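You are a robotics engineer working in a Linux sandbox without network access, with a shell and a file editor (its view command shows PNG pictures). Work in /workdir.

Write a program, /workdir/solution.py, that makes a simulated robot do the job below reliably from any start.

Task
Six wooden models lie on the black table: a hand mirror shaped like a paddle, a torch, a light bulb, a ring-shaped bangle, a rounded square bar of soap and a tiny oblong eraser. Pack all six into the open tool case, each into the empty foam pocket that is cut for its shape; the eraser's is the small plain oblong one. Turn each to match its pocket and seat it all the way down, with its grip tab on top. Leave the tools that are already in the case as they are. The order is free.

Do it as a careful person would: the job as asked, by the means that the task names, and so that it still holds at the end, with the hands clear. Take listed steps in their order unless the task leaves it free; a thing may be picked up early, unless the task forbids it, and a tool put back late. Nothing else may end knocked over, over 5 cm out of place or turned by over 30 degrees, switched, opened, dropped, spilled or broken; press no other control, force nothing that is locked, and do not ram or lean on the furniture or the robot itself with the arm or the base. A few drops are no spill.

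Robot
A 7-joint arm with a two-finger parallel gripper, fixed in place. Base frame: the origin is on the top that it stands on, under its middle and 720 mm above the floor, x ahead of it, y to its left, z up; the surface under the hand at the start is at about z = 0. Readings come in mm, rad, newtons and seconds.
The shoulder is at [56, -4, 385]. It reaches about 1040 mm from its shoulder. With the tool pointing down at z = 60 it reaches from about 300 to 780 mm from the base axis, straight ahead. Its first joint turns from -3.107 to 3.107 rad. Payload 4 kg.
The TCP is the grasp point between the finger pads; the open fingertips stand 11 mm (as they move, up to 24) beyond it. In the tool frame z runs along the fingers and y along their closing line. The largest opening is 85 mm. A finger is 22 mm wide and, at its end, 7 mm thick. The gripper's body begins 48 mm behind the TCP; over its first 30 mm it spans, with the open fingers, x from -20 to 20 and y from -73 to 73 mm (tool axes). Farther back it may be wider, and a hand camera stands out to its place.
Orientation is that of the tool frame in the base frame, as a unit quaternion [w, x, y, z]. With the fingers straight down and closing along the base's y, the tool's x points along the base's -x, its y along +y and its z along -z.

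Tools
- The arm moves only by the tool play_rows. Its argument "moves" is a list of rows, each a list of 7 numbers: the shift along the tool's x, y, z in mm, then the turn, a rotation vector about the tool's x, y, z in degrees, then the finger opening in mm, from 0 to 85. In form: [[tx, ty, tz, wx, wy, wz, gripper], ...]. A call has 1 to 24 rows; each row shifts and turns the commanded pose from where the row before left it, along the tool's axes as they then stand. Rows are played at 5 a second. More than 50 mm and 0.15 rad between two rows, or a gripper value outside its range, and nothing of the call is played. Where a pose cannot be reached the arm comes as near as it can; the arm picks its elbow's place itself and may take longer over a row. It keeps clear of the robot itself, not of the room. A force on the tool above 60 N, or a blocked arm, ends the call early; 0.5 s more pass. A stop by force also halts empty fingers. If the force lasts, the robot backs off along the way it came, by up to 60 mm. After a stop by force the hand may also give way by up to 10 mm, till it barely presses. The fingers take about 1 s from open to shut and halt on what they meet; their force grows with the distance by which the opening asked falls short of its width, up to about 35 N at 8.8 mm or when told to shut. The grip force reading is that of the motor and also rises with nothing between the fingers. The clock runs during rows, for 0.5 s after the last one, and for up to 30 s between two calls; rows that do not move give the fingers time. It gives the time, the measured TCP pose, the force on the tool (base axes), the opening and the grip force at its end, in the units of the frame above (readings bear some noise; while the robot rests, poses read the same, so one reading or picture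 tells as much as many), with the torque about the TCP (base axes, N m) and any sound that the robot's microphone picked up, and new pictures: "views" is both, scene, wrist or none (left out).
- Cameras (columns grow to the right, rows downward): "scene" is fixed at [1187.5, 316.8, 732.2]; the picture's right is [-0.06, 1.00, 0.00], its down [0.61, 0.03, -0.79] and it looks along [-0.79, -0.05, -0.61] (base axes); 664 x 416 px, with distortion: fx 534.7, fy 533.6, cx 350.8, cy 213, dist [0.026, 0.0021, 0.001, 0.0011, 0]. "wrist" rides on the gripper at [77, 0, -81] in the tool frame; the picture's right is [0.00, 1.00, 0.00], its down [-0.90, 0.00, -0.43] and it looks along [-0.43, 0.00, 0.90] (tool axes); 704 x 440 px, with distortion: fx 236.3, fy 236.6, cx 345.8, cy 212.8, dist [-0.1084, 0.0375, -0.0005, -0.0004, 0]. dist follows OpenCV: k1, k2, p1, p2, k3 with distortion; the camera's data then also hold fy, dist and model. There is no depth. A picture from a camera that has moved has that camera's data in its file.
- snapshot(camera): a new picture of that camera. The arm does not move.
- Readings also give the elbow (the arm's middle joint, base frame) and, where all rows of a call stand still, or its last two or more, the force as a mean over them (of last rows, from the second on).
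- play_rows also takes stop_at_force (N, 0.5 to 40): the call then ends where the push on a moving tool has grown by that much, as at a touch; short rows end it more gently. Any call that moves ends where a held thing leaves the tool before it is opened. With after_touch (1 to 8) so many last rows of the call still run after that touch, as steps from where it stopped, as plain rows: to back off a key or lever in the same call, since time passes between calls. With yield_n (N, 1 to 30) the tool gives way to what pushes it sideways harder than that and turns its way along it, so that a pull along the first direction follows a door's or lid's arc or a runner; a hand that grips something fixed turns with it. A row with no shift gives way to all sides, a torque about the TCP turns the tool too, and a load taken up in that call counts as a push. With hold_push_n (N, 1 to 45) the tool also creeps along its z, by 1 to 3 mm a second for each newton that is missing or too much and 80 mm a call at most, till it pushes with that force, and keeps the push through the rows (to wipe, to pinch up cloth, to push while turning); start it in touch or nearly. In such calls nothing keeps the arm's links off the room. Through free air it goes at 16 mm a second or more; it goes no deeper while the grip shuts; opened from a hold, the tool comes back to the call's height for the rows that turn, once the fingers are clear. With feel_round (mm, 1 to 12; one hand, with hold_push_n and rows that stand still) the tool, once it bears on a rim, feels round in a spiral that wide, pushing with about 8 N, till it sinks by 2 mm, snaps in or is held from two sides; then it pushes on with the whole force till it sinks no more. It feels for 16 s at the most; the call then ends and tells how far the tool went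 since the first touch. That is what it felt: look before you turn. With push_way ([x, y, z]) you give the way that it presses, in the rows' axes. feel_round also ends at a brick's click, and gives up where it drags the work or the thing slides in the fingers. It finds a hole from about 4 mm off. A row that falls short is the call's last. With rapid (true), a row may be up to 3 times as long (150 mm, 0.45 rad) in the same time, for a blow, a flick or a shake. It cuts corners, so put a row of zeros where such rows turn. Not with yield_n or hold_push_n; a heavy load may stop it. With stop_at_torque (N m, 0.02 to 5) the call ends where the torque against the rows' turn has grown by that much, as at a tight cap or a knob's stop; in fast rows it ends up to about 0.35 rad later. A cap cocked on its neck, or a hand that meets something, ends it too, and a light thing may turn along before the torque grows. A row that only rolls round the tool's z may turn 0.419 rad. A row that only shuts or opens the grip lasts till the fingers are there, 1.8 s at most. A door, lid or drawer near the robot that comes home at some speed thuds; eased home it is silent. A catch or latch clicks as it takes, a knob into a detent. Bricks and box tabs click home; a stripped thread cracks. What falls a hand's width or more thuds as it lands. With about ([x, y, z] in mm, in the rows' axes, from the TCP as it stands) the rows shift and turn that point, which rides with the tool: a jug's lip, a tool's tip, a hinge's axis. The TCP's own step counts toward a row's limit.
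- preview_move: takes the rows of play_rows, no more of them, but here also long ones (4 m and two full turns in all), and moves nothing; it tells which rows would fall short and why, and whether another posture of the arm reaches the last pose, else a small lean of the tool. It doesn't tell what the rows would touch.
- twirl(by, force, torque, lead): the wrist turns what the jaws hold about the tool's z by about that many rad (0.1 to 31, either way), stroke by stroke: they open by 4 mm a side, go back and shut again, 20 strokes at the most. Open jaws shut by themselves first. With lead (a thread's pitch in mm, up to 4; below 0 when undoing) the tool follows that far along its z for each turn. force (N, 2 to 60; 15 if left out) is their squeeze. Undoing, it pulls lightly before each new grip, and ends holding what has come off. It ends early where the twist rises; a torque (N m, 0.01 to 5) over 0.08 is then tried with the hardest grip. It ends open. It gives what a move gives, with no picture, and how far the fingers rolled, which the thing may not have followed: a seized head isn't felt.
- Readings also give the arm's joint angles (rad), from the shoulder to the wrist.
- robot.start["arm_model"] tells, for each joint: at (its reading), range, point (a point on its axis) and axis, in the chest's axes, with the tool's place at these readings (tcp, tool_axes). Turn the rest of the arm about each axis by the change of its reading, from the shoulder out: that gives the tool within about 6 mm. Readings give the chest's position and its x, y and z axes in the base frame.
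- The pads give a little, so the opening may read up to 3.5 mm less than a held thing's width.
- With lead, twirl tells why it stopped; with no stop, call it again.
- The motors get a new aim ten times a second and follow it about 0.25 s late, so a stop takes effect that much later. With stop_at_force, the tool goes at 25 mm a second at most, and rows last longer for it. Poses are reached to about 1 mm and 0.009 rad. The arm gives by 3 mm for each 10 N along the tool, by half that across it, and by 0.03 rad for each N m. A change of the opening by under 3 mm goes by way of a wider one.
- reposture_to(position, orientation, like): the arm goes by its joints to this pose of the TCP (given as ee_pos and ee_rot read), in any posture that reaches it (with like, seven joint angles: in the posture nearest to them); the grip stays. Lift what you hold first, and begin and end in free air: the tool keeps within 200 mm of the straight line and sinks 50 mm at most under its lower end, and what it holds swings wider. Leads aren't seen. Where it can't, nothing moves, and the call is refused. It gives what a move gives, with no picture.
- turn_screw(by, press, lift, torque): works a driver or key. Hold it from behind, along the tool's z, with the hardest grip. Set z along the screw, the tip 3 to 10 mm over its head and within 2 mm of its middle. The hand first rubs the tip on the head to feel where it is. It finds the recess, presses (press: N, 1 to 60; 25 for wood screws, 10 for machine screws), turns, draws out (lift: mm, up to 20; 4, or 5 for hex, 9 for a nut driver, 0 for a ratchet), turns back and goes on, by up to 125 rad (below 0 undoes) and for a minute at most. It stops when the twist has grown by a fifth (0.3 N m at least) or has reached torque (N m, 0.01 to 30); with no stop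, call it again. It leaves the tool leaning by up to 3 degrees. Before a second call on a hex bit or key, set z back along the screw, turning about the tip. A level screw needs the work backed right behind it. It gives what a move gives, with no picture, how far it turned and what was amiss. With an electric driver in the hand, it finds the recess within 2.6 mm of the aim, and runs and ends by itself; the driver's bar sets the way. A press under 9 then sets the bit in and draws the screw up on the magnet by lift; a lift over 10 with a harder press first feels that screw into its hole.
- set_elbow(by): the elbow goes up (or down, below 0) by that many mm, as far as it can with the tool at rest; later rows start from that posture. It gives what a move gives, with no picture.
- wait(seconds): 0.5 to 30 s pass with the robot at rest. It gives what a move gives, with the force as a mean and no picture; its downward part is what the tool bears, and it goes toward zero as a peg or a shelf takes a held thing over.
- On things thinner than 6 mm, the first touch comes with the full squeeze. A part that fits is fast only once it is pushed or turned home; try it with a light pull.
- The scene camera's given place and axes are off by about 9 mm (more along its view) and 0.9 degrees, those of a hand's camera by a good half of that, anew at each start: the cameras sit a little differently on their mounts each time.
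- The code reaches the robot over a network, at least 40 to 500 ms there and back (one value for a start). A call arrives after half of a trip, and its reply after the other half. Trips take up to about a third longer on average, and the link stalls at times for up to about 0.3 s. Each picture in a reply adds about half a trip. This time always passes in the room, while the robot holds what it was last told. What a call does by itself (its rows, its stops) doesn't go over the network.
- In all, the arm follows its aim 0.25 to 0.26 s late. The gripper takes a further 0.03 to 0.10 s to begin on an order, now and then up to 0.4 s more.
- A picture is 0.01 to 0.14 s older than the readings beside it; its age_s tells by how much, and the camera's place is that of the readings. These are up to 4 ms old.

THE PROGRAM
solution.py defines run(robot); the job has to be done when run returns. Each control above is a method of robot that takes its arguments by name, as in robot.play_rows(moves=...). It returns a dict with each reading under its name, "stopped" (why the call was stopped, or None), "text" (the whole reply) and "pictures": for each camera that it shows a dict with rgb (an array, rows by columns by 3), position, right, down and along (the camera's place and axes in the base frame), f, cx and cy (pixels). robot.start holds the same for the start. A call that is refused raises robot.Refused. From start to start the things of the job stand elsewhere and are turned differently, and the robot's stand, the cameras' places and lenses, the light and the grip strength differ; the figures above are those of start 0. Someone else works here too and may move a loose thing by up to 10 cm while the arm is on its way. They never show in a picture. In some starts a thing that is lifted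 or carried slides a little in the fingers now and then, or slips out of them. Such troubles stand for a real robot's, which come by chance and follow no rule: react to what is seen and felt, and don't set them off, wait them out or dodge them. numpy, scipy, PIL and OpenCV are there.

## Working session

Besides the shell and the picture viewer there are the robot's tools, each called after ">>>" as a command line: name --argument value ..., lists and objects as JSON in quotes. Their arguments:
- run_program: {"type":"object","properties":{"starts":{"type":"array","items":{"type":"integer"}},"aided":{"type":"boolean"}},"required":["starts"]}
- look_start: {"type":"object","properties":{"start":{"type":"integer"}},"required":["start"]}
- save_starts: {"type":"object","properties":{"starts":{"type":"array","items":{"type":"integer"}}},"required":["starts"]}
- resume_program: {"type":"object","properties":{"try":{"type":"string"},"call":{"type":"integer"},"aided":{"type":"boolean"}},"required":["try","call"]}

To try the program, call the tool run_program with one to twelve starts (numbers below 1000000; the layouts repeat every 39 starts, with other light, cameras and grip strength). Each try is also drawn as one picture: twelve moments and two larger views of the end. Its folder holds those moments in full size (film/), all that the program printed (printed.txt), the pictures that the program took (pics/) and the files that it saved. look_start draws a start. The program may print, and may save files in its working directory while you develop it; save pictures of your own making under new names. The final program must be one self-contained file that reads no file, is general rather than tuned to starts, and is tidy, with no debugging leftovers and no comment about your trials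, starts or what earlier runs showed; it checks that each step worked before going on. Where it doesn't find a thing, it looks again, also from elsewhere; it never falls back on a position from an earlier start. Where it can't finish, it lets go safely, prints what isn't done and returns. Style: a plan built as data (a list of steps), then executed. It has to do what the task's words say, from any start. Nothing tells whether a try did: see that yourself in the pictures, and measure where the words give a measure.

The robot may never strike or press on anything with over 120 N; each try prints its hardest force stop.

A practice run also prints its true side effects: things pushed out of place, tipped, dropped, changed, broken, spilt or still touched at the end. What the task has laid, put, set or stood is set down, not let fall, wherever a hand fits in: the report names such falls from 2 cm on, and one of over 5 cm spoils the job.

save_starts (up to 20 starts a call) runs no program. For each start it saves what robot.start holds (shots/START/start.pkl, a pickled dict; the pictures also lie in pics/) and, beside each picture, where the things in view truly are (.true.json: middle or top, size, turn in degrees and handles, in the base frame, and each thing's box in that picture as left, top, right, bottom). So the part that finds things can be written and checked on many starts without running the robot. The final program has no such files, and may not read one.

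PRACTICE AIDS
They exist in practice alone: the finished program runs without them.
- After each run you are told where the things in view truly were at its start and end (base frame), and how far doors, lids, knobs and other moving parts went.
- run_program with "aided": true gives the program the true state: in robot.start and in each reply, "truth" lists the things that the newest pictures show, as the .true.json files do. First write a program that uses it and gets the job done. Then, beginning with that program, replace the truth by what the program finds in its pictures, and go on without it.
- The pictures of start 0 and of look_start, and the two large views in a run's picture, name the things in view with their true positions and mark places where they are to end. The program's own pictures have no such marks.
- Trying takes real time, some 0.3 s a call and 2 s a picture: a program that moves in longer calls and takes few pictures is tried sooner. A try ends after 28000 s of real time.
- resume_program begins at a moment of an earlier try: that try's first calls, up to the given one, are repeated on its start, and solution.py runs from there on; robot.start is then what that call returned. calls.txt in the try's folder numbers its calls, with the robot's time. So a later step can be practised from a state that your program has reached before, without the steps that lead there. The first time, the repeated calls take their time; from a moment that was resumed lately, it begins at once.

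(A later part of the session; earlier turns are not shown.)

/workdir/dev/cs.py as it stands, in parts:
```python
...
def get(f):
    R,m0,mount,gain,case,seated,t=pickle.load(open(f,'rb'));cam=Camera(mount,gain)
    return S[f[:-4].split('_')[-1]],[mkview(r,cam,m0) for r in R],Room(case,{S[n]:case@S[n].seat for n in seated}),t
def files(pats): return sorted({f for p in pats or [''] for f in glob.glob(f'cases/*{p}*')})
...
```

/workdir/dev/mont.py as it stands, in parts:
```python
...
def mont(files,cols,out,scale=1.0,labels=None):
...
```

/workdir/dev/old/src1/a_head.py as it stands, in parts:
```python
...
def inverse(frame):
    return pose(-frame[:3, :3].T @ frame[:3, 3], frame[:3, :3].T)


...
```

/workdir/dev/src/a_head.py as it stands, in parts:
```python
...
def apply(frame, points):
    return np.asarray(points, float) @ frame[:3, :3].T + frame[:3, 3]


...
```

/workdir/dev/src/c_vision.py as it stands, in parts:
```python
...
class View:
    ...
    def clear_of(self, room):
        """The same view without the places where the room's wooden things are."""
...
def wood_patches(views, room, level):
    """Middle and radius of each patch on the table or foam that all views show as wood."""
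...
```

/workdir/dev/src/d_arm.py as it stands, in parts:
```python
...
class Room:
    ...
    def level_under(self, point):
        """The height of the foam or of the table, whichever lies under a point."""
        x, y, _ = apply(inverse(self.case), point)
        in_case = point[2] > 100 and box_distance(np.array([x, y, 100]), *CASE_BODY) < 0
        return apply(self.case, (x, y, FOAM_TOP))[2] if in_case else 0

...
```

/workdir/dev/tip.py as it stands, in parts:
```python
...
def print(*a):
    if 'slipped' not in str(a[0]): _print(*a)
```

```bash
cd /workdir/dev; export OMP_NUM_THREADS=1 OPENBLAS_NUM_THREADS=1; cat > e2.py <<'EOF'
from cs import *
ims=[]
for f in files(sys.argv[1:]):
    sh,V,room,t=get(f);V=[v.clear_of(room) for v in V];lev=room.level_under(np.array(t['centre']))
    print(f,[s.name for s in room.models],V[0].camera.blue_gain,[(apply(inverse(room.case),m)[:2].round().tolist(),round(r)) for m,r in wood_patches(V,room,lev)])
    for v in V:
        im=v.rgb[...,::-1].copy();im[~v.free]=im[~v.free]*.6+(60,0,0);ims+=[im.astype(np.uint8)]
        if len(sys.argv)<3: ims.append((255*np.dstack([v.wood[...,1],v.wood[...,0],v.wood[...,0]])).astype(np.uint8))
mont(ims,2,'m1.png',.9)
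EOF
python e2.py 21_353
```

```text
cases/011_start21_353_bangle.pkl ['bulb', 'torch', 'mirror', 'soap'] 1.0842981 [([138.0, -213.0], 90), ([262.0, 7.0], 23), ([-10.0, 207.0], 41)]
```

View /workdir/dev/m1.png

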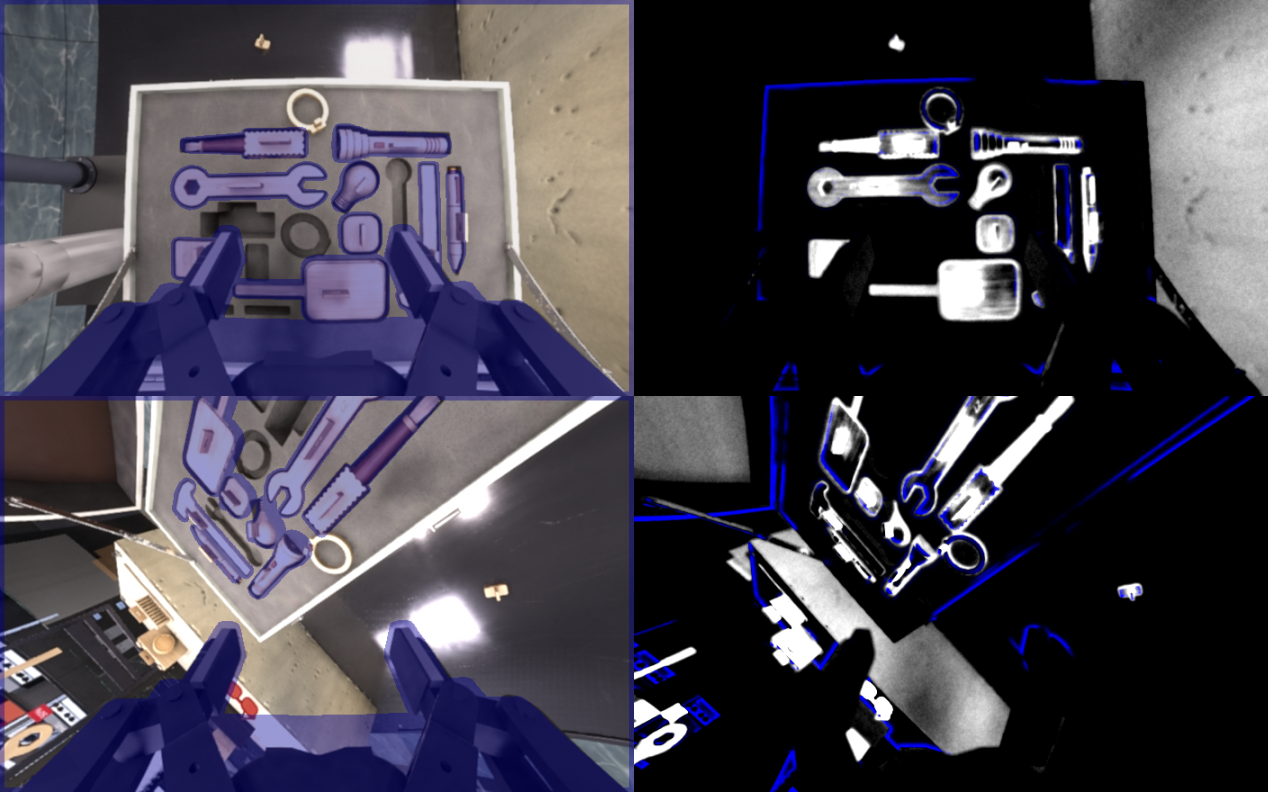

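```bash
cd /workdir/dev; ls; wc -l src/*; cat build.sh; cat src/a_head.py src/b_shapes.py
```

```text
an.py
ba.py
ba_004_start27.pkl
ba_004_start3.pkl
build.sh
cal
cases
chk.py
cs.py
drop.py
e1.py
e2.py
ed.py
env.py
env2.py
ep.py
ep1.pkl
ep2.pkl
ep3.pkl
exp2.py
explib.py
hyp_ep1.pkl
hyp_ep2.pkl
hyp_ep3.pkl
ld.py
lib.py
m1.png
m2.png
mont.py
nt.sh
o1.txt
o2.txt
objv.py
old
ortho.png
ortho.py
pairs.pkl
probe.py
rp.py
sh.py
shapefit.py
sl.py
src
t1.py
t10.py
t11.py
t12.py
t13.py
t14.py
t15.py
t16.py
t17.py
t18.py
t19.py
t2.py
t20.py
t21.py
t3.py
t4.py
t5.py
t6.py
t7.py
t8.py
t9.py
tab.py
tip.py
wrap.py
  108 src/a_head.py
  213 src/b_shapes.py
  452 src/c_vision.py
  237 src/d_arm.py
  311 src/e_plan.py
  434 src/f_job.py
 1755 total
#!/bin/bash
cd /workdir/dev; cat src/*.py > ../solution.py; [ "$1" = final ] || cat wrap.py $1 >> ../solution.py; cd ..; python -c "import solution"; rm -rf __pycache__; wc -l solution.py
"""Pack six wooden models into the foam pockets of a tool case.

Lengths are in mm and angles in rad. A pose is a 4 x 4 matrix. The case's frame has its origin
on the table below the foam, x along the hinge and y from the lid towards the latches.
"""
import itertools
from contextlib import suppress
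from copy import copy
from dataclasses import dataclass, replace
from functools import cache, cached_property, partial

import cv2
import numpy as np
from numpy.linalg import inv as inverse
from scipy.sparse.csgraph import dijkstra
from scipy.spatial import ConvexHull
from scipy.spatial.transform import Rotation


class Setback(Exception):
    """A step did not work."""


class DeadEnd(Setback):
    """A step cannot work as things stand."""


# ---------------------------------------------------------------------------------- geometry

def pose(shift=(0, 0, 0), turn=(0, 0, 0)):
    """The pose with this origin and this rotation vector or matrix."""
    result = np.eye(4)
    result[:3, :3] = turn if np.ndim(turn) == 2 else cv2.Rodrigues(np.array(turn, float))[0]
    result[:3, 3] = shift
    return result


def flat_pose(x, y, yaw, z=0.0):
    return pose((x, y, z), (0, 0, yaw))


def apply(frame, points):
    return np.asarray(points, float) @ frame[:3, :3].T + frame[:3, 3]


def carry(frames, points):
    """The same points in each of many frames."""
    return points @ frames[:, :3, :3].transpose(0, 2, 1) + frames[:, None, :3, 3]


def shifted(frame, shift):
    return pose(shift) @ frame


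def raised(frame, height):
    return shifted(frame, (0, 0, height))


def turned_about(point, turn):
    """The motion that turns by this rotation vector about a point."""
    return pose(point, turn) @ pose(-np.asarray(point))


def turn_vector(matrix):
    return Rotation.from_matrix(matrix[..., :3, :3]).as_rotvec()


def turn_onto(a, b):
    """The rotation vector that takes one direction to another."""
    return Rotation.align_vectors([b], [a])[0].as_rotvec()


def yaw_of(frame):
    return np.arctan2(frame[1, 0], frame[0, 0])


def tilt_of(frame):
    return np.arccos(np.clip(frame[2, 2], -1, 1))


def length(vectors):
    return np.linalg.norm(vectors, axis=-1)


def unit(vectors):
    vectors = np.asarray(vectors, float)
    return vectors / np.maximum(length(vectors), 1e-9)[..., None]


def difference(a, b):
    """Distance and angle between two poses."""
    return length(a[:3, 3] - b[:3, 3]), length(turn_vector(inverse(a) @ b))


def box_distance(points, low, high):
    """Signed distance from an axis-aligned box."""
    outside = np.array([np.maximum(low[k] - points[..., k], points[..., k] - high[k]) for k in range(3)])
    return np.sqrt((np.maximum(outside, 0) ** 2).sum(0)) + np.minimum(outside.max(0), 0)


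def rod_distance(points, a, b, radius):
    a, along = np.asarray(a, float), np.subtract(b, a)
    share = np.clip((points - a) @ along / (along @ along), 0, 1)
    return length(points - a - share[..., None] * along) - radius


TOOL_DOWN = pose(turn=(0, np.pi, 0))


# ------------------------------------------------------------- shapes of the models and foam

def arc(x, y, radii, first=0, last=360, count=25):
    angles = np.radians(np.linspace(first, last, count))
    return np.column_stack([np.cos(angles), np.sin(angles)]) * radii + (x, y)


def oblong(x0, x1, y0, y1, radius):
    """A rectangle with round corners, anticlockwise."""
    x0, x1, y0, y1 = x0 + radius, x1 - radius, y0 + radius, y1 - radius
    corners = [(x1, y1), (x0, y1), (x0, y0), (x1, y0)]
    return np.vstack([arc(x, y, radius, 90 * k, 90 * k + 90, 5) for k, (x, y) in enumerate(corners)])


def both_sides(half):
    """An outline from its half with positive y, listed towards negative x."""
    half = np.array(half, float)
    return np.vstack([half, half[::-1] * (1, -1)])


def prism(outline, *heights):
    return np.array([(x, y, z) for z in heights for x, y in outline], float)


def block(low, high):
    return np.array(list(itertools.product(*zip(low, high))), float)


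def slab(x0, x1, half_width, radius, height, bevel):
    """A plate with round corners, its edges bevelled by this inset and rise."""
    inset, rise = bevel
    inner = oblong(x0 + inset, x1 - inset, inset - half_width, half_width - inset, radius - inset)
    outer = oblong(x0, x1, -half_width, half_width, radius)
    return np.vstack([prism(outer, rise, height - rise), prism(inner, 0, height)])


def turned(*profile):
    """A solid round the x axis, from pairs of x and radius."""
    return np.array([(x, y, z) for x, radius in profile for y, z in arc(0, 0, radius)[:-1]])


@dataclass(eq=False)
class Shape:
    """A model, standing on z = 0 with its tab up and along x."""
    name: str
    body: list                  # convex parts, as their corners
    tab: np.ndarray             # pose of the middle of the tab's top
    tab_size: tuple             # length, thickness, height
    centre: tuple               # of its weight
    pinches: list               # middle, direction and width of each place where the body can be gripped
    pocket: np.ndarray          # outline of its pocket
    seat: np.ndarray            # its pose in the case when packed
    symmetry: int = 1           # in how many turns it fits the pocket
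    axle: np.ndarray = None     # frame whose x is the axis on which it can roll

    @cached_property
    def parts(self):
        long, thick, high = self.tab_size
        return [*self.body, apply(self.tab, block((-long / 2, -thick / 2, -high), (long / 2, thick / 2, 0)))]

    @cached_property
    def corners(self):
        return np.vstack(self.parts)

    @cached_property
    def radius(self):
        return length(self.corners - self.centre).max()

    @cached_property
    def boxes(self):
        """A few boxes that hold all of it."""
        parts = self.parts if len(self.body) < 5 else [np.vstack(self.body), self.parts[-1]]
        return [(part.min(0), part.max(0)) for part in parts]

    @cached_property
    def cloud(self):
        """Points spread through its boxes."""
        return np.array([point for low, high in self.boxes for point in itertools.product(
            *(np.linspace(a, b, 2 + int((b - a) / 30)) for a, b in zip(low, high)))])

    @cached_property
    def seats(self):
        return [self.seat @ flat_pose(0, 0, 2 * np.pi * k / self.symmetry) for k in range(self.symmetry)]

    def on_table(self, turn):
        """Its pose when it is turned like this and touches the table, its centre over the origin."""
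        frame = pose(turn=turn)
        x, y, _ = apply(frame, self.centre)
        return shifted(frame, (-x, -y, -apply(frame, self.corners)[:, 2].min()))

    @cached_property
    def rests(self):
        """The poses in which it can lie on the table, upright first."""
        if self.axle is not None:
            turns = [roll * self.axle[:3, 0] for roll in (0.5, -0.5, 1, -1, 1.5, -1.5, 2, -2)]
        else:
            planes = ConvexHull(self.corners - self.centre).equations
            normals, heights = planes[:, :3], -planes[:, 3]
            stable = (((normals * heights[:, None]) @ normals.T - heights).max(1) < 0.01) & (heights < 60)
            downs = [(0, 0, -1)]
            for down in normals[stable][np.argsort(heights[stable])]:
                if np.dot(downs, down).max() < 0.9:
                    downs.append(down)
            turns = sorted((turn_onto(down, downs[0]) for down in downs[1:]), key=length)
        return [flat_pose(-self.centre[0], -self.centre[1], 0), *map(self.on_table, turns)]

    @cached_property
    def tilts(self):
        """The poses on an edge from which it settles upright by itself, the flattest first."""
        def height(turn):
            return apply(self.on_table(turn), self.centre)[2]

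        turns = [tilt * axis for tilt in (0.25, 0.5, 0.75, 0.9, 1.1) for axis in prism(arc(0, 0, 1, 0, 270, 4), 0)]
        return [self.on_table(turn) for turn in turns if self.axle is None
                and height(turn) < min(self.centre[2] + 35, height(turn + 0.15 * unit(turn)) - 0.3)]

    def distance(self, points):
        """Distance from its boxes."""
        return np.min([box_distance(points, *box) for box in self.boxes], axis=0)

    @cached_property
    def planes(self):
        return [np.unique(ConvexHull(part).equations.round(4), axis=0).T for part in self.parts]

    def close_distance(self, points):
        """Distance from the planes of its faces."""
        return np.min([(points @ faces[:3] + faces[3]).max(1) for faces in self.planes], axis=0)


def pinches_round(axle, x, width):
    return [(apply(axle, (x, 0, 0)), axle[:3, 1:3] @ way, width) for way in arc(0, 0, 1, 0, 170, 18)]


def mirror_shape():
    body = [slab(-10.6, 129.7, 52.1, 18.4, 13, (1.8, 2.1)), slab(-129.8, 0, 9.2, 5, 12.7, (1.8, 2.1))]
    pocket = both_sides([*arc(112, 34, 21, 0, 90, 6), *arc(8, 34, 21, 90, 180, 6), (-13, 12),
                         *arc(-125, 4, 8, 90, 180, 4)])
    pinches = [((-32, 0, 6.4), (0, 1, 0), 18.4), *(((43, y, 6.5), (0, 0, 1), 13) for y in (-43, 43))]
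    return Shape("mirror", body, tab=pose((42.8, 0, 35.4)), tab_size=(44, 7, 19.7), centre=(43, 0, 7),
                 pinches=pinches, pocket=pocket, seat=flat_pose(-6, -96.8, 0, 189))


def torch_shape():
    axle = pose((0, 0, 22.7), (0, -0.065, 0))
    body = [apply(axle, turned((x, radius), (98.8, radius)))
            for x, radius in ((-97.6, 15.5), (50.1, 19.2), (63.7, 22.9), (77.5, 26.5))]
    pocket = both_sides([(102, 29.4), (73, 29.4), (43, 19.8), (-102, 19.8)])
    return Shape("torch", body, tab=axle @ pose((-11.1, 0, 33.8)), tab_size=(49.6, 7, 20), centre=(18, 0, 24),
                 pinches=pinches_round(axle, 31, 33), pocket=pocket, seat=flat_pose(142, 155.6, np.pi, 173),
                 axle=axle)


def bulb_shape():
    axle = pose((-16.4, 0, 27.9), (0, 0.266, 0))
    body = [turned(*arc(0, 0, 28, 180, 60, 10), (25.1, 17.5)), turned((25.1, 17.5), (37.6, 12.8)),
            turned((37.6, 12.8), (55.2, 12.4), (61.7, 4))]
    pocket = both_sides([(47.5, 13), (44, 15.5), (20, 16.5), (12, 20), *arc(-17, 0, 31, 55, 180, 10)])
    return Shape("bulb", [apply(axle, part) for part in body], tab=pose((-4.3, 0, 72.5), (0, 0.231, 0)),
                 tab_size=(26, 7.5, 20), centre=(-9, 0, 27), pinches=pinches_round(axle, 0, 56), pocket=pocket,
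                 seat=flat_pose(71, 79, np.radians(-128), 165), axle=axle)


def bangle_shape():
    outer, inner = arc(0.2, 1.7, (33.9, 37.9)), arc(0.2, 1.7, (25.6, 29))
    body = [prism([*outer[k:k + 2], *inner[k:k + 2]], 0, 11.6) for k in range(len(outer) - 1)]
    body.append(prism(oblong(-13.8, 13.8, -39.3, -29, 3), 0, 11.6))
    pocket = np.array([*arc(0, 1.5, (36.7, 41), -62, 242), (-17, -39), (-13, -42.5), (13, -42.5), (17, -39)])
    return Shape("bangle", body, tab=pose((0, -32.4, 31)), tab_size=(11.5, 7.3, 18.7), centre=(0, -2, 7),
                 pinches=[((0.2, 1.7, 5.8), (1, 0, 0), 67.8)], pocket=pocket,
                 seat=flat_pose(-14, -2.1, np.radians(60), 191))


def soap_shape():
    return Shape("soap", [slab(-30.8, 30.8, 30.8, 17, 21.6, (4, 5.5))], tab=pose((0, 0, 38.8)),
                 tab_size=(35.6, 7, 19.9), centre=(0, 0, 12),
                 pinches=[((0, 0, 10.8), way, 61.6) for way in ((1, 0, 0), (0, 1, 0))],
                 pocket=oblong(-34, 34, -34, 34, 21), seat=flat_pose(80, -0.9, 0, 185), symmetry=4)


def eraser_shape():
    return Shape("eraser", [slab(-12.1, 12.1, 20, 4.7, 9.8, (2.5, 2.1))], tab=pose((0, 0, 30.9)),
                 tab_size=(22, 5.3, 21.1), centre=(0, 0, 8),
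                 pinches=[((0, 0, 5), (1, 0, 0), 24.2), ((0, 0, 5), (0, 1, 0), 40)],
                 pocket=oblong(-20, 20, -31.7, 31.7, 8), seat=flat_pose(-96, -46.9, 0, 193), symmetry=2)


SHAPES = [bulb_shape(), torch_shape(), mirror_shape(), soap_shape(), bangle_shape(), eraser_shape()]
FOAM_TOP = 209
FOAM = oblong(-314.5, 340.5, -221, 254, 1)
OTHER_POCKETS = [
    oblong(-235, -137.3, -137.6, -120.1, 4),
    oblong(-118.8, -40.4, -136.2, -120.5, 4),
    np.array([(-194.4, -5.6), (-64.8, -5.6), (-64.8, 37.4), (-96, 37.4), (-96, 54.6), (-163.2, 54.6),
              (-163.2, 37.4), (-194.4, 37.4)]),
    np.array([*arc(146.2, 105.3, 23.2, -57, 237, 15), *arc(146.2, -35, 24.5, 121, 243, 8), (140.5, -53),
              (140.5, -32), (151.9, -32), (151.9, -53), *arc(146.2, -35, 24.5, -63, 59, 8)]),
]
PACKED_TOOLS = [
    oblong(-241, -146, -74, -12, 5),
    oblong(-117, -15, 135, 175, 1),
    np.array([(-228, 148), (-117, 142), (-117, 168), (-228, 162)]),
    np.array([*arc(-211, 80.5, 32.5, 30, 330, 15), *arc(-12, 82.5, 34, 208, 335, 8), (-18, 69), (-26, 82.5),
              (-18, 96), *arc(-12, 82.5, 34, 25, 152, 8)]),
    np.array([(186.5, 116), (186.5, -85), (177, -105), (144, -103), (149, -121), (171, -133), (203, -138),
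              (251, -136), (251, -101), (212, -107), (212, 116)]),
    np.array([(237, 100), (237, -40), (246, -66), (257, -40), (257, 100)]),
]


def pocket_outline(shape):
    return apply(shape.seat, prism(shape.pocket, 0))[:, :2]
```

```bash
cd /workdir/dev; cat src/c_vision.py
```

```text
# ------------------------------------------------------------------------------------ vision

GOOD_FIT = 0.55                 # the score from which a fit is believed
SURE_FIT = 0.72                 # the score from which no better one is looked for
SLIDING = (8, 8, 0.5, 0.003, 0.003, 0.2)    # how far a pose may be off, along and about x, y and z
ANY_WAY = (6, 6, 6, 0.2, 0.2, 0.2)
UPRIGHT, TIPPED, ASKEW = range(3)           # how a model may lie: on its base, on any face, on other things


def tool_pose(reading):
    return pose(reading["ee_pos"], Rotation.from_quat(np.roll(reading["ee_rot"], -1)).as_matrix())


def picture_pose(picture):
    axes = np.column_stack([picture["right"], picture["down"], picture["along"]])
    return pose(picture["position"], Rotation.from_matrix(axes).as_matrix())


def sample(image, pixels):
    """Interpolated values at a 2-D array of pixel places."""
    return cv2.remap(image, pixels.astype(np.float32), None, cv2.INTER_LINEAR,
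                     borderMode=cv2.BORDER_REPLICATE)


def disc(radius):
    return cv2.getStructuringElement(cv2.MORPH_ELLIPSE, (2 * radius + 1,) * 2)


def fill(image, outline, value=1):
    cv2.fillPoly(image, [np.round(np.reshape(outline, (-1, 2)) * 16).astype(np.int32)], value, shift=4)


def hull(points):
    """Indices of the convex hull, anticlockwise as a picture shows it."""
    return cv2.convexHull(np.float32(points), clockwise=True, returnPoints=False)[:, 0]


def ramp(values, low, high):
    return np.clip((values - low) / (high - low), 0, 1)


def fingertip(gap):
    """How far the fingertips stand beyond the TCP."""
    return np.interp(gap, (0, 20, 40, 60, 85), (24, 23.7, 22, 18.6, 11))


def hand_parts(gap):
    """The parts of the hand that its own camera sees, in the tool's frame."""
    tip, inner = fingertip(gap), gap / 2
    link = np.vstack([block((-14, inner, tip - 56), (14, inner + 27, tip - 49)),
                      block((-18, 0, -80), (18, 64, -66))])
    finger = [block((-11, inner, tip - 41), (11, inner + 8, tip)),
              block((-13, inner, tip - 52), (13, inner + 15, tip - 40)), link]
    return finger + [part * (1, -1, 1) for part in finger] + [block((-22, -30, -90), (22, 30, -47))]


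@dataclass
class Camera:
    """What is learnt about a camera: where it sits on its carrier, and its colour cast."""
    mount: np.ndarray
    blue_gain: float = 1.03


class View:
    """One picture, and the pose of what carries its camera."""

    def __init__(self, picture, camera, carrier, gap=None):
        self.rgb = np.asarray(picture["rgb"], np.float32)
        self.camera, self.carrier, self.gap = camera, carrier, gap
        self.focal = np.array([picture["f"], picture.get("fy", picture["f"])])
        self.centre = np.array([picture["cx"], picture["cy"]])
        self.lens = picture.get("dist", np.zeros(5))
        self.develop()

    @property
    def eye(self):
        return self.carrier @ self.camera.mount

    def develop(self):
        """Works out the maps of wood, of what may be wood, of shade and of what the hand leaves free."""
        red, blue = self.rgb[..., 0], self.rgb[..., 2]
        warm = ramp(red - self.camera.blue_gain * blue, 5, 40)
        # Overexposed wood is as white as glare, but it ends sharply where glare fades out.
        crisp = ramp(cv2.morphologyEx(red, cv2.MORPH_GRADIENT, disc(2)), 120, 165)
        pale = ramp(red, 90, 250) * cv2.GaussianBlur(cv2.dilate(crisp, disc(3)), (0, 0), 1.5)
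        self.wood = np.dstack([warm, np.maximum(warm, pale)]).astype(np.float32)
        self.solid = np.maximum(warm, ramp(red, 170, 230)).astype(np.float32)
        self.shade = -2.5 * np.log(cv2.GaussianBlur(blue + self.rgb[..., 1], (0, 0), 0.6) + 30)
        self.free = np.pad(np.ones_like(red, bool)[5:-5, 5:-5], 5)
        if self.gap is not None:
            self.free &= ~self.cover(hand_parts(self.gap), self.carrier)

    def cover(self, parts, frame):
        """The pixels that convex parts take up, with a small border."""
        covered = np.zeros(self.rgb.shape[:2], np.uint8)
        for part in parts:
            local = apply(inverse(self.eye) @ frame, part)
            if local[:, 2].min() > 5:
                fill(covered, self.pixels(along_outline(local[hull(local[:, :2] / local[:, 2:])], 3)[0]))
        return cv2.dilate(covered, disc(4)) > 0

    def clear_of(self, room):
        """The same view without the places where the room's wooden things are."""
        view, tools = copy(self), np.zeros(self.free.shape, np.uint8)
        for outline in PACKED_TOOLS if self.eye[2, 3] > FOAM_TOP else ():
            local = apply(inverse(self.eye) @ room.case, along_outline(prism(outline, FOAM_TOP), 5)[0])
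            if local[:, 2].min() > 5:
                fill(tools, self.pixels(local))
        view.free = self.free & (cv2.dilate(tools, disc(4)) == 0)
        for shape, frame in room.models.items():
            view.free &= ~self.cover(shape.parts, frame)
        return view

    def pixels(self, local):
        """Pixel places of points in the camera's frame."""
        flat = local[..., :2] / np.maximum(local[..., 2:], 1)
        flat = flat / np.maximum(length(flat) / 2.2, 1)[..., None]
        x, y = flat[..., 0], flat[..., 1]
        k1, k2, p1, p2, k3 = self.lens
        r = x * x + y * y
        scale = 1 + r * (k1 + r * (k2 + r * k3)) + 2 * (p1 * y + p2 * x)
        return np.stack([x * scale + p2 * r, y * scale + p1 * r], -1) * self.focal + self.centre

    def project(self, points):
        return self.pixels(apply(inverse(self.eye), points))

    def shows(self, points, room=None):
        """Which points are in the picture, and hidden by neither the hand nor the room."""
        local = apply(inverse(self.eye), points)
        limit = np.array(self.free.shape[::-1]) - 1
        place = np.clip(np.round(self.pixels(local)), 0, limit).astype(int)
        seen = (self.free[place[..., 1], place[..., 0]] > 0) & (local[..., 2] > 20)
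        return seen & ~room.hides(self.eye[:3, 3], points) if room else seen


def along_outline(corners, step, drawn=None):
    """Evenly spaced points on a closed outline, with its direction at each."""
    sides = np.roll(corners, -1, 0) - corners
    spans = length(sides if drawn is None else np.roll(drawn, -1, 0) - drawn) + 1e-9
    ends = np.cumsum(spans)
    places = np.arange(step / 2, ends[-1], step)
    side = np.searchsorted(ends, places)
    share = 1 - (ends[side] - places) / spans[side]
    return corners[side] + share[:, None] * sides[side], unit(sides[side])


def foam_edges(outlines, layer):
    rims = [along_outline(prism(outline, FOAM_TOP - 1), 5) for outline in outlines]
    return (*map(np.vstack, zip(*rims)), layer)


def shape_edges(shape, view, frame):
    """Points on the silhouette of the model's body, on that of its tab, and round the tab's shaded faces."""
    eye = apply(inverse(frame), view.eye[:3, 3])
    to_eye = inverse(view.eye) @ frame

    def drawn(points):
        local = apply(to_eye, points)
        return np.clip(local[:, :2] / np.maximum(local[:, 2:], 10), -2.5, 2.5) * view.focal

    extent = drawn(shape.corners)
    origin, size = extent.min(0) - 4, np.ptp(extent, axis=0) + 9
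    step = max(1.5, size.max() / 50)
    mask, rims = np.zeros(size[::-1].astype(int), np.uint8), []
    for part in shape.parts:
        flat = drawn(part)
        rim = hull(flat)
        fill(mask, flat[rim] - origin)
        rims.append(along_outline(part[rim], step, flat[rim]))
    points, directions = map(np.vstack, zip(*rims))
    flat = drawn(points)
    beyond = flat + 1.8 * unit(drawn(points + 0.1 * directions) - flat)[:, ::-1] * (-1, 1) - origin
    column, row = np.clip(np.round(beyond), 0, size - 1).astype(int).T
    outer, on_tab = mask[row, column] == 0, np.arange(len(points))[::-1] < len(rims[-1][0])
    edges = [(points[which], directions[which], "wood") for which in (outer & ~on_tab, outer & on_tab)]
    foot, top = shape.parts[-1][[(0, 4, 6, 2) * 2, (1, 5, 7, 3) * 2], :]
    faces = [np.float32(drawn([foot[k], foot[k + 1], top[k + 1], top[k]])) for k in range(4)]
    facing = [-cv2.contourArea(face, oriented=True) > 1.1 * cv2.arcLength(face, True) for face in faces]
    if any(facing) and apply(inverse(shape.tab), eye)[2] > -shape.tab_size[2]:
        first = next(k for k in range(4) if facing[k] and not facing[k - 1])
        run = slice(first, first + sum(facing) + 1)
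        rim = np.vstack([foot[run], top[run][::-1]])
        edges.append((*along_outline(rim, step, drawn(rim)), "shade"))
    return edges


def find_edges(view, frame, edges, reach, room):
    """Looks across each expected edge for the step in the picture.

    Returns the visible points, their normals, the places found and each step's strength.
    """
    found = []
    for points, directions, layer in edges:
        seen = view.shows(apply(frame, points), room)
        if not seen.any():
            continue
        points, directions = points[seen], directions[seen]
        pixels = view.project(apply(frame, points))
        normals = unit(view.project(apply(frame, points + 0.1 * directions)) - pixels)[:, ::-1] * (-1, 1)
        offsets = np.arange(-reach - 2, reach + 2.1, 0.5)
        profile = sample(getattr(view, layer), pixels[:, None] + offsets[:, None] * normals[:, None])
        steps = profile[:, :-6] + profile[:, 1:-5] - profile[:, 5:-1] - profile[:, 6:]
        steps = np.atleast_3d(steps).max(2) / 2
        offsets = offsets[3:-3]
        best = 1 + np.argmax((np.tanh(steps) * (1 - 0.4 * (offsets / reach) ** 2))[:, 1:-1], 1)
        before, peak, after = (steps[np.arange(len(best)), best + k] for k in (-1, 0, 1))
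        fine = np.clip(0.25 * (after - before) / np.maximum(2 * peak - before - after, 1e-3), -0.5, 0.5)
        places = pixels + (offsets[best] + fine)[:, None] * normals
        found.append((points, normals, places, ramp(peak, 0.12, 0.45)))
    return [np.concatenate(column) for column in zip(*found)]


@dataclass
class Fit:
    frame: np.ndarray
    score: float                # share of the expected edges that the pictures bear out
    seen: float                 # share of the expected edges that are in view
    count: int                  # number of points that were compared


def judge(views, edges_of, frame, room=None):
    support, expected = [np.zeros(0)], 0
    for view in views:
        edges = edges_of(view, frame)
        expected += sum(len(points) for points, _, _ in edges)
        found = find_edges(view, frame, edges, 3, room)
        if found:
            points, _, places, strength = found
            miss = length(view.project(apply(frame, points)) - places)
            slack = 0.8 + 0.6 * view.focal[0] / length(apply(frame, points) - view.eye[:3, 3])
            support.append(strength * np.exp(-0.5 * (miss / slack) ** 2))
    support = np.concatenate(support)
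    count = max(len(support), 15)
    return Fit(frame, support.sum() / count, len(support) / max(expected, 1), count)


def judge_tab(shape, views, frame, room):
    return judge(views, lambda view, frame: shape_edges(shape, view, frame)[1:], frame, room)


def refine(views, edges_of, frame, spread, reaches, axes=None, room=None, mount_spread=()):
    """Moves a frame till its edges meet those in the pictures.

    spread tells how far it may be off, along and about the given axes. With a mount_spread,
    the camera's mount is corrected as well.
    """
    axes = frame if axes is None else axes
    local, camera = inverse(axes) @ frame, views[0].camera
    mount, scales = camera.mount, np.array([*spread, *mount_spread], float)

    def unpack(values):
        values = values * scales
        return (axes @ pose(values[:3], values[3:6]) @ local,
                mount @ pose(values[6:9], values[9:]) if mount_spread else mount)

    def misses(values, matches):
        placed, mounted = unpack(values)
        return np.concatenate([
            ((view.pixels(apply(inverse(view.carrier @ mounted) @ placed, points)) - places) * normals).sum(1)
            for view, (points, normals, places, _) in matches])

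    values, identity = np.zeros(len(scales)), np.eye(len(scales))
    for reach in reaches:
        matches = [(view, found) for view in views
                   if (found := find_edges(view, frame, edges_of(view, frame), reach, room))]
        if not matches:
            break
        strength = np.concatenate([found[3] for _, found in matches])
        miss = misses(values, matches)
        rates = np.column_stack([(misses(values + 1e-3 * way, matches) - miss) / 1e-3 for way in identity])
        step = np.zeros(len(scales))
        for softness in (1.0, 0.5, 0.25, 0.25):
            weights = 0.5 * strength / (1 + ((miss + rates @ step) / (softness * reach)) ** 2)
            weighted = rates.T * weights
            step = -np.linalg.solve(weighted @ rates + identity, weighted @ miss + values)
        values = values + step
        frame, camera.mount = unpack(values)
    return judge(views, edges_of, frame, room)


def grid(low, high, cell, height):
    x, y = np.meshgrid(np.arange(low[0], high[0], cell), np.arange(low[1], high[1], cell))
    return np.stack([x, y, np.full(x.shape, height)], -1)


def spot_case(view, around, radius, turns, cell):
    """The case's rough pose from its white rim and the tools in it, and how well these match."""
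    low, high = FOAM.min(0) - 12, FOAM.max(0) + 12
    light = np.full(grid(low, high, cell, 0).shape[:2], 230, np.float32)
    wood = np.zeros_like(light)
    fill(light, (FOAM - low) / cell, 125)
    for outline in OTHER_POCKETS + [pocket_outline(shape) for shape in SHAPES]:
        fill(light, (outline - low) / cell, 85)
    for outline in PACKED_TOOLS:
        fill(light, (outline - low) / cell, 220)
        fill(wood, (outline - low) / cell, 1)
    ground, matches = grid(low - radius, high + radius, cell, FOAM_TOP), []
    red = np.ascontiguousarray(view.rgb[..., 0])
    warmth = ramp(red - view.rgb[..., 2], 12, 45)
    for turn in turns:
        frame = around @ flat_pose(0, 0, turn)
        points = apply(frame, ground)
        pixels, seen = view.project(points), view.shows(points)
        match = sum(cv2.matchTemplate(np.where(seen, sample(image, pixels), blank).astype(np.float32),
                                      cv2.GaussianBlur(template, (0, 0), 1), cv2.TM_CCOEFF_NORMED)
                    for image, template, blank in ((red, light, 120), (warmth, wood, 0.1)))
        _, score, _, place = cv2.minMaxLoc(match / 2)
        matches.append((frame @ flat_pose(*(np.array(place) * cell - radius), 0), score))
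    return max(matches, key=lambda match: match[1])


def fit_case(views, case, spread, reaches, empty, mount_spread=()):
    """Fits the rims of the empty pockets; for a rough fit, also the foam's own rim and the tools."""
    edges = [foam_edges([*OTHER_POCKETS, *map(pocket_outline, empty)], "shade")]
    if reaches[0] > 6:
        edges += [foam_edges([FOAM], "shade"), foam_edges(PACKED_TOOLS, "wood")]
    return refine(views, lambda view, frame: edges, case, spread, reaches, mount_spread=mount_spread)


def fit_model(shape, views, frame, room, spread=None):
    """Fits a model that lies still; unless a spread is given, it stays true to the table."""
    axes = pose(apply(frame, shape.centre))
    if spread is None and frame[2, 3] > 100:
        spread = ANY_WAY
    elif spread is None and shape.axle is not None:
        axle = frame @ shape.axle
        across = unit(np.cross((0, 0, 1), axle[:3, 0]))
        axes = pose(axle[:3, 3], np.column_stack([axle[:3, 0], across, np.cross(axle[:3, 0], across)]))
        spread = (8, 8, 1.5, 0.3, 0.03, 0.2)
    elif spread is None:
        spread = (8, 8, 2, 0.15, 0.15, 0.2) if tilt_of(frame) > 0.15 else SLIDING
    return refine(views, partial(shape_edges, shape), frame, spread, (8, 6, 4, 3, 2), axes, room)


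def fit_held_model(shape, view, frame, room):
    """Fits a model in the fingers, and tells whether it has plainly slid or swung between the pads."""
    def silhouette(view, frame):
        return shape_edges(shape, view, frame)[:2]

    closing = view.carrier[:3, 1]
    level = unit(np.cross(closing, (0, 0, -1)))
    pads = pose(apply(view.carrier, (0, 0, 16)), np.column_stack([level, closing, np.cross(level, closing)]))
    still = refine([view], silhouette, frame, (0.4, 0.5, 0.4, 0.004, 0.004, 0.01), (4, 3, 3), pads, room)
    options = [(max(still.score, GOOD_FIT), still)]
    for slide, swing in itertools.product((2, 6, 10), (0, 0.12, -0.12, 0.35, -0.35)) if still.score < 0.92 else ():
        axes = pads @ pose((0, 0, slide), (0, swing, 0))
        spread = (0.4, 0.5, 2.5, 0.005, 0.06 if swing else 0.004, 0.01)
        fit = refine([view], silhouette, axes @ inverse(pads) @ frame, spread, (8, 6, 4, 3, 3), axes, room)
        doubt = 0.04 + 2 / fit.count + 0.07 * bool(swing)
        options.append((fit.score * np.sqrt(min(fit.count / still.count, 1)) - doubt, fit))
    best = max(options, key=lambda option: option[0])[1]
    return best, best is not still


def wood_patches(views, room, level):
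    """Middle and radius of each patch on the table or foam that all views show as wood."""
    ground = (apply(room.case, grid(FOAM.min(0) + 8, FOAM.max(0) - 8, 3, FOAM_TOP + 7)) if level
              else apply(room.table, grid(*TABLE, 3, 7)))
    wood, seen = np.uint8(room.without(*SHAPES).from_things(ground) > 3), False
    for view in views:
        eye = view.eye[:3, 3]
        shown = view.shows(ground, room) & (length(ground - eye) < 2.4 * (eye[2] - level))
        wood &= ~shown | (sample(view.solid, view.project(ground)) > 0.5)
        seen = seen | shown
    count, labels = cv2.connectedComponents(cv2.morphologyEx(wood & seen, cv2.MORPH_CLOSE, disc(2)))
    patches = [np.float32(ground[labels == label][:, :2]) for label in range(1, count)]
    circles = [cv2.minEnclosingCircle(points) for points in patches if len(points) > 30]
    return [(np.array([*middle, room.level_under((*middle, level))]), radius) for middle, radius in circles]


def match_shadows(shape, views, room, middle, radius, stances):
    """Poses near a patch, each with how well the model's shadow from each eye matches the wood."""
    cell = max(1.5, shape.radius / 45)
    half, slide = cell * round((shape.radius + 55) / cell), cell * round(min(0.8 * radius + 6, 130) / cell)
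    ground = middle + grid([-half - slide] * 2, [half + slide] * 2, cell, 0)
    maps = [np.float32(view.shows(ground, room) * (sample(view.solid, view.project(ground)) - 0.5))
            for view in views]
    for stance, yaw in itertools.product(stances, np.radians(np.arange(0, 360, 7.5 if shape.radius > 80 else 15))):
        frame, match = pose(middle, (0, 0, yaw)) @ stance, 0
        for view, wood in zip(views, maps):
            eye, shadow = view.eye[:3, 3], np.zeros([round(2 * half / cell)] * 2, np.uint8)
            for part in shape.parts:
                rays = apply(frame, part) - eye
                flat = (eye - middle + rays * (middle[2] - eye[2]) / rays[:, 2:])[:, :2]
                fill(shadow, (flat[hull(flat)] + half) / cell)
            border = cv2.dilate(shadow, disc(4)) - shadow
            template = np.float32(shadow / max(shadow.sum(), 1) - border / max(border.sum(), 1))
            match = match + cv2.matchTemplate(wood, template, cv2.TM_CCORR) / len(views)
        _, score, _, place = cv2.minMaxLoc(match)
        yield score, shifted(frame, (*(np.array(place) * cell - slide), 0))


def guess_poses(shape, views, room, middle, radius, lie):
    """The few poses near a patch that are worth fitting."""
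    stances = shape.rests[:1] if lie == UPRIGHT else shape.rests
    if lie == ASKEW:
        slope = min(0.45, 22 / shape.radius)
        turns = [pose(turn=turn) for turn in prism([(0, 0), *arc(0, 0, slope, 0, 300, 6)], 0)]
        stances = [raised(shape.on_table((turn @ rest)[:3, :3]), height) for rest in stances for turn in turns
                   for height in ((0, -16, -32) if middle[2] else (4,)) if -height < shape.radius - 20 or not height]
    guesses = sorted(match_shadows(shape, views, room, middle, radius, stances), key=lambda guess: -guess[0])
    guesses = [frame for match, frame in guesses if match > max(0.35, guesses[0][0] - 0.15)]
    count = 30 if lie == ASKEW else 6
    return guesses[:count] + [frame for frame in guesses[count:] if tilt_of(frame) < 0.1][:2]


def roll_to_tab(shape, views, frame, room):
    """Rolls a round model till the most of its tab is borne out."""
    rolled = [frame @ shape.axle @ pose(turn=(roll, 0, 0)) @ inverse(shape.axle)
              for roll in np.radians(np.arange(0, 360, 3))]
    fits = [judge_tab(shape, views, frame, room) for frame in rolled]
    return max(fits, key=lambda fit: (fit.score - 0.25) * fit.count).frame


def fits_on_patch(shape, views, room, middle, radius, lie):
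    """The ways in which a model may make up a patch of wood, their scores cut where they are in doubt."""
    def fitted(frame):
        fit = fit_model(shape, views, frame, room, ANY_WAY if lie == ASKEW else None)
        return replace(fit, score=fit.score - 0.06 * (lie == ASKEW) - max(0.45 - fit.seen, 0))

    guesses = guess_poses(shape, views[:2], room, middle, radius, lie)
    if shape in room.models and length(room.models[shape][:3, 3] - middle) < 80 and (middle[2] or lie == ASKEW):
        guesses.append(room.models[shape])
    fits = sorted(map(fitted, guesses), key=lambda fit: -fit.score)
    if shape.axle is not None:
        fits = [fitted(roll_to_tab(shape, views, fit.frame, room)) for fit in fits[:1] if fit.score > 0.42]
    return [fit for fit in fits if fit.score > GOOD_FIT]


def find_models(shapes, views, room, level, worst_lie):
    """The poses of those of the models that the views show on the table or the foam."""
    views = [view.clear_of(room.without(*shapes)) for view in views]
    patches, ranking, found = [], [], {}
    for middle, radius in wood_patches(views, room, level):
        around = middle + prism(arc(0, 0, 0.7 * radius, count=9), 7)
        near = [view for view in views if view.shows(around, room).mean() > 0.5]
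        patches.append((sorted(near, key=lambda view: length(view.eye[:3, 3] - middle))[:3], middle, radius))
    for shape in shapes:
        for lie in range(worst_lie + 1):
            fits = [(fit, judge_tab(shape, near, fit.frame, room)) for near, middle, radius in patches
                    if near and radius > 0.4 * shape.radius
                    for fit in fits_on_patch(shape, near, room, middle, radius, lie)]
            ranking += [(fit.score + 0.3 * tab.score + 0.05 * (tilt_of(fit.frame) < 0.15), shape, fit.frame)
                        for fit, tab in fits]
            if any(fit.score > SURE_FIT for fit, _ in fits):
                break
    for _, shape, frame in sorted(ranking, key=lambda entry: -entry[0]):
        if shape not in found and all(other.distance(apply(inverse(place) @ frame, shape.centre)) > 0
                                      for other, place in found.items()):
            found[shape] = frame
    return found
```

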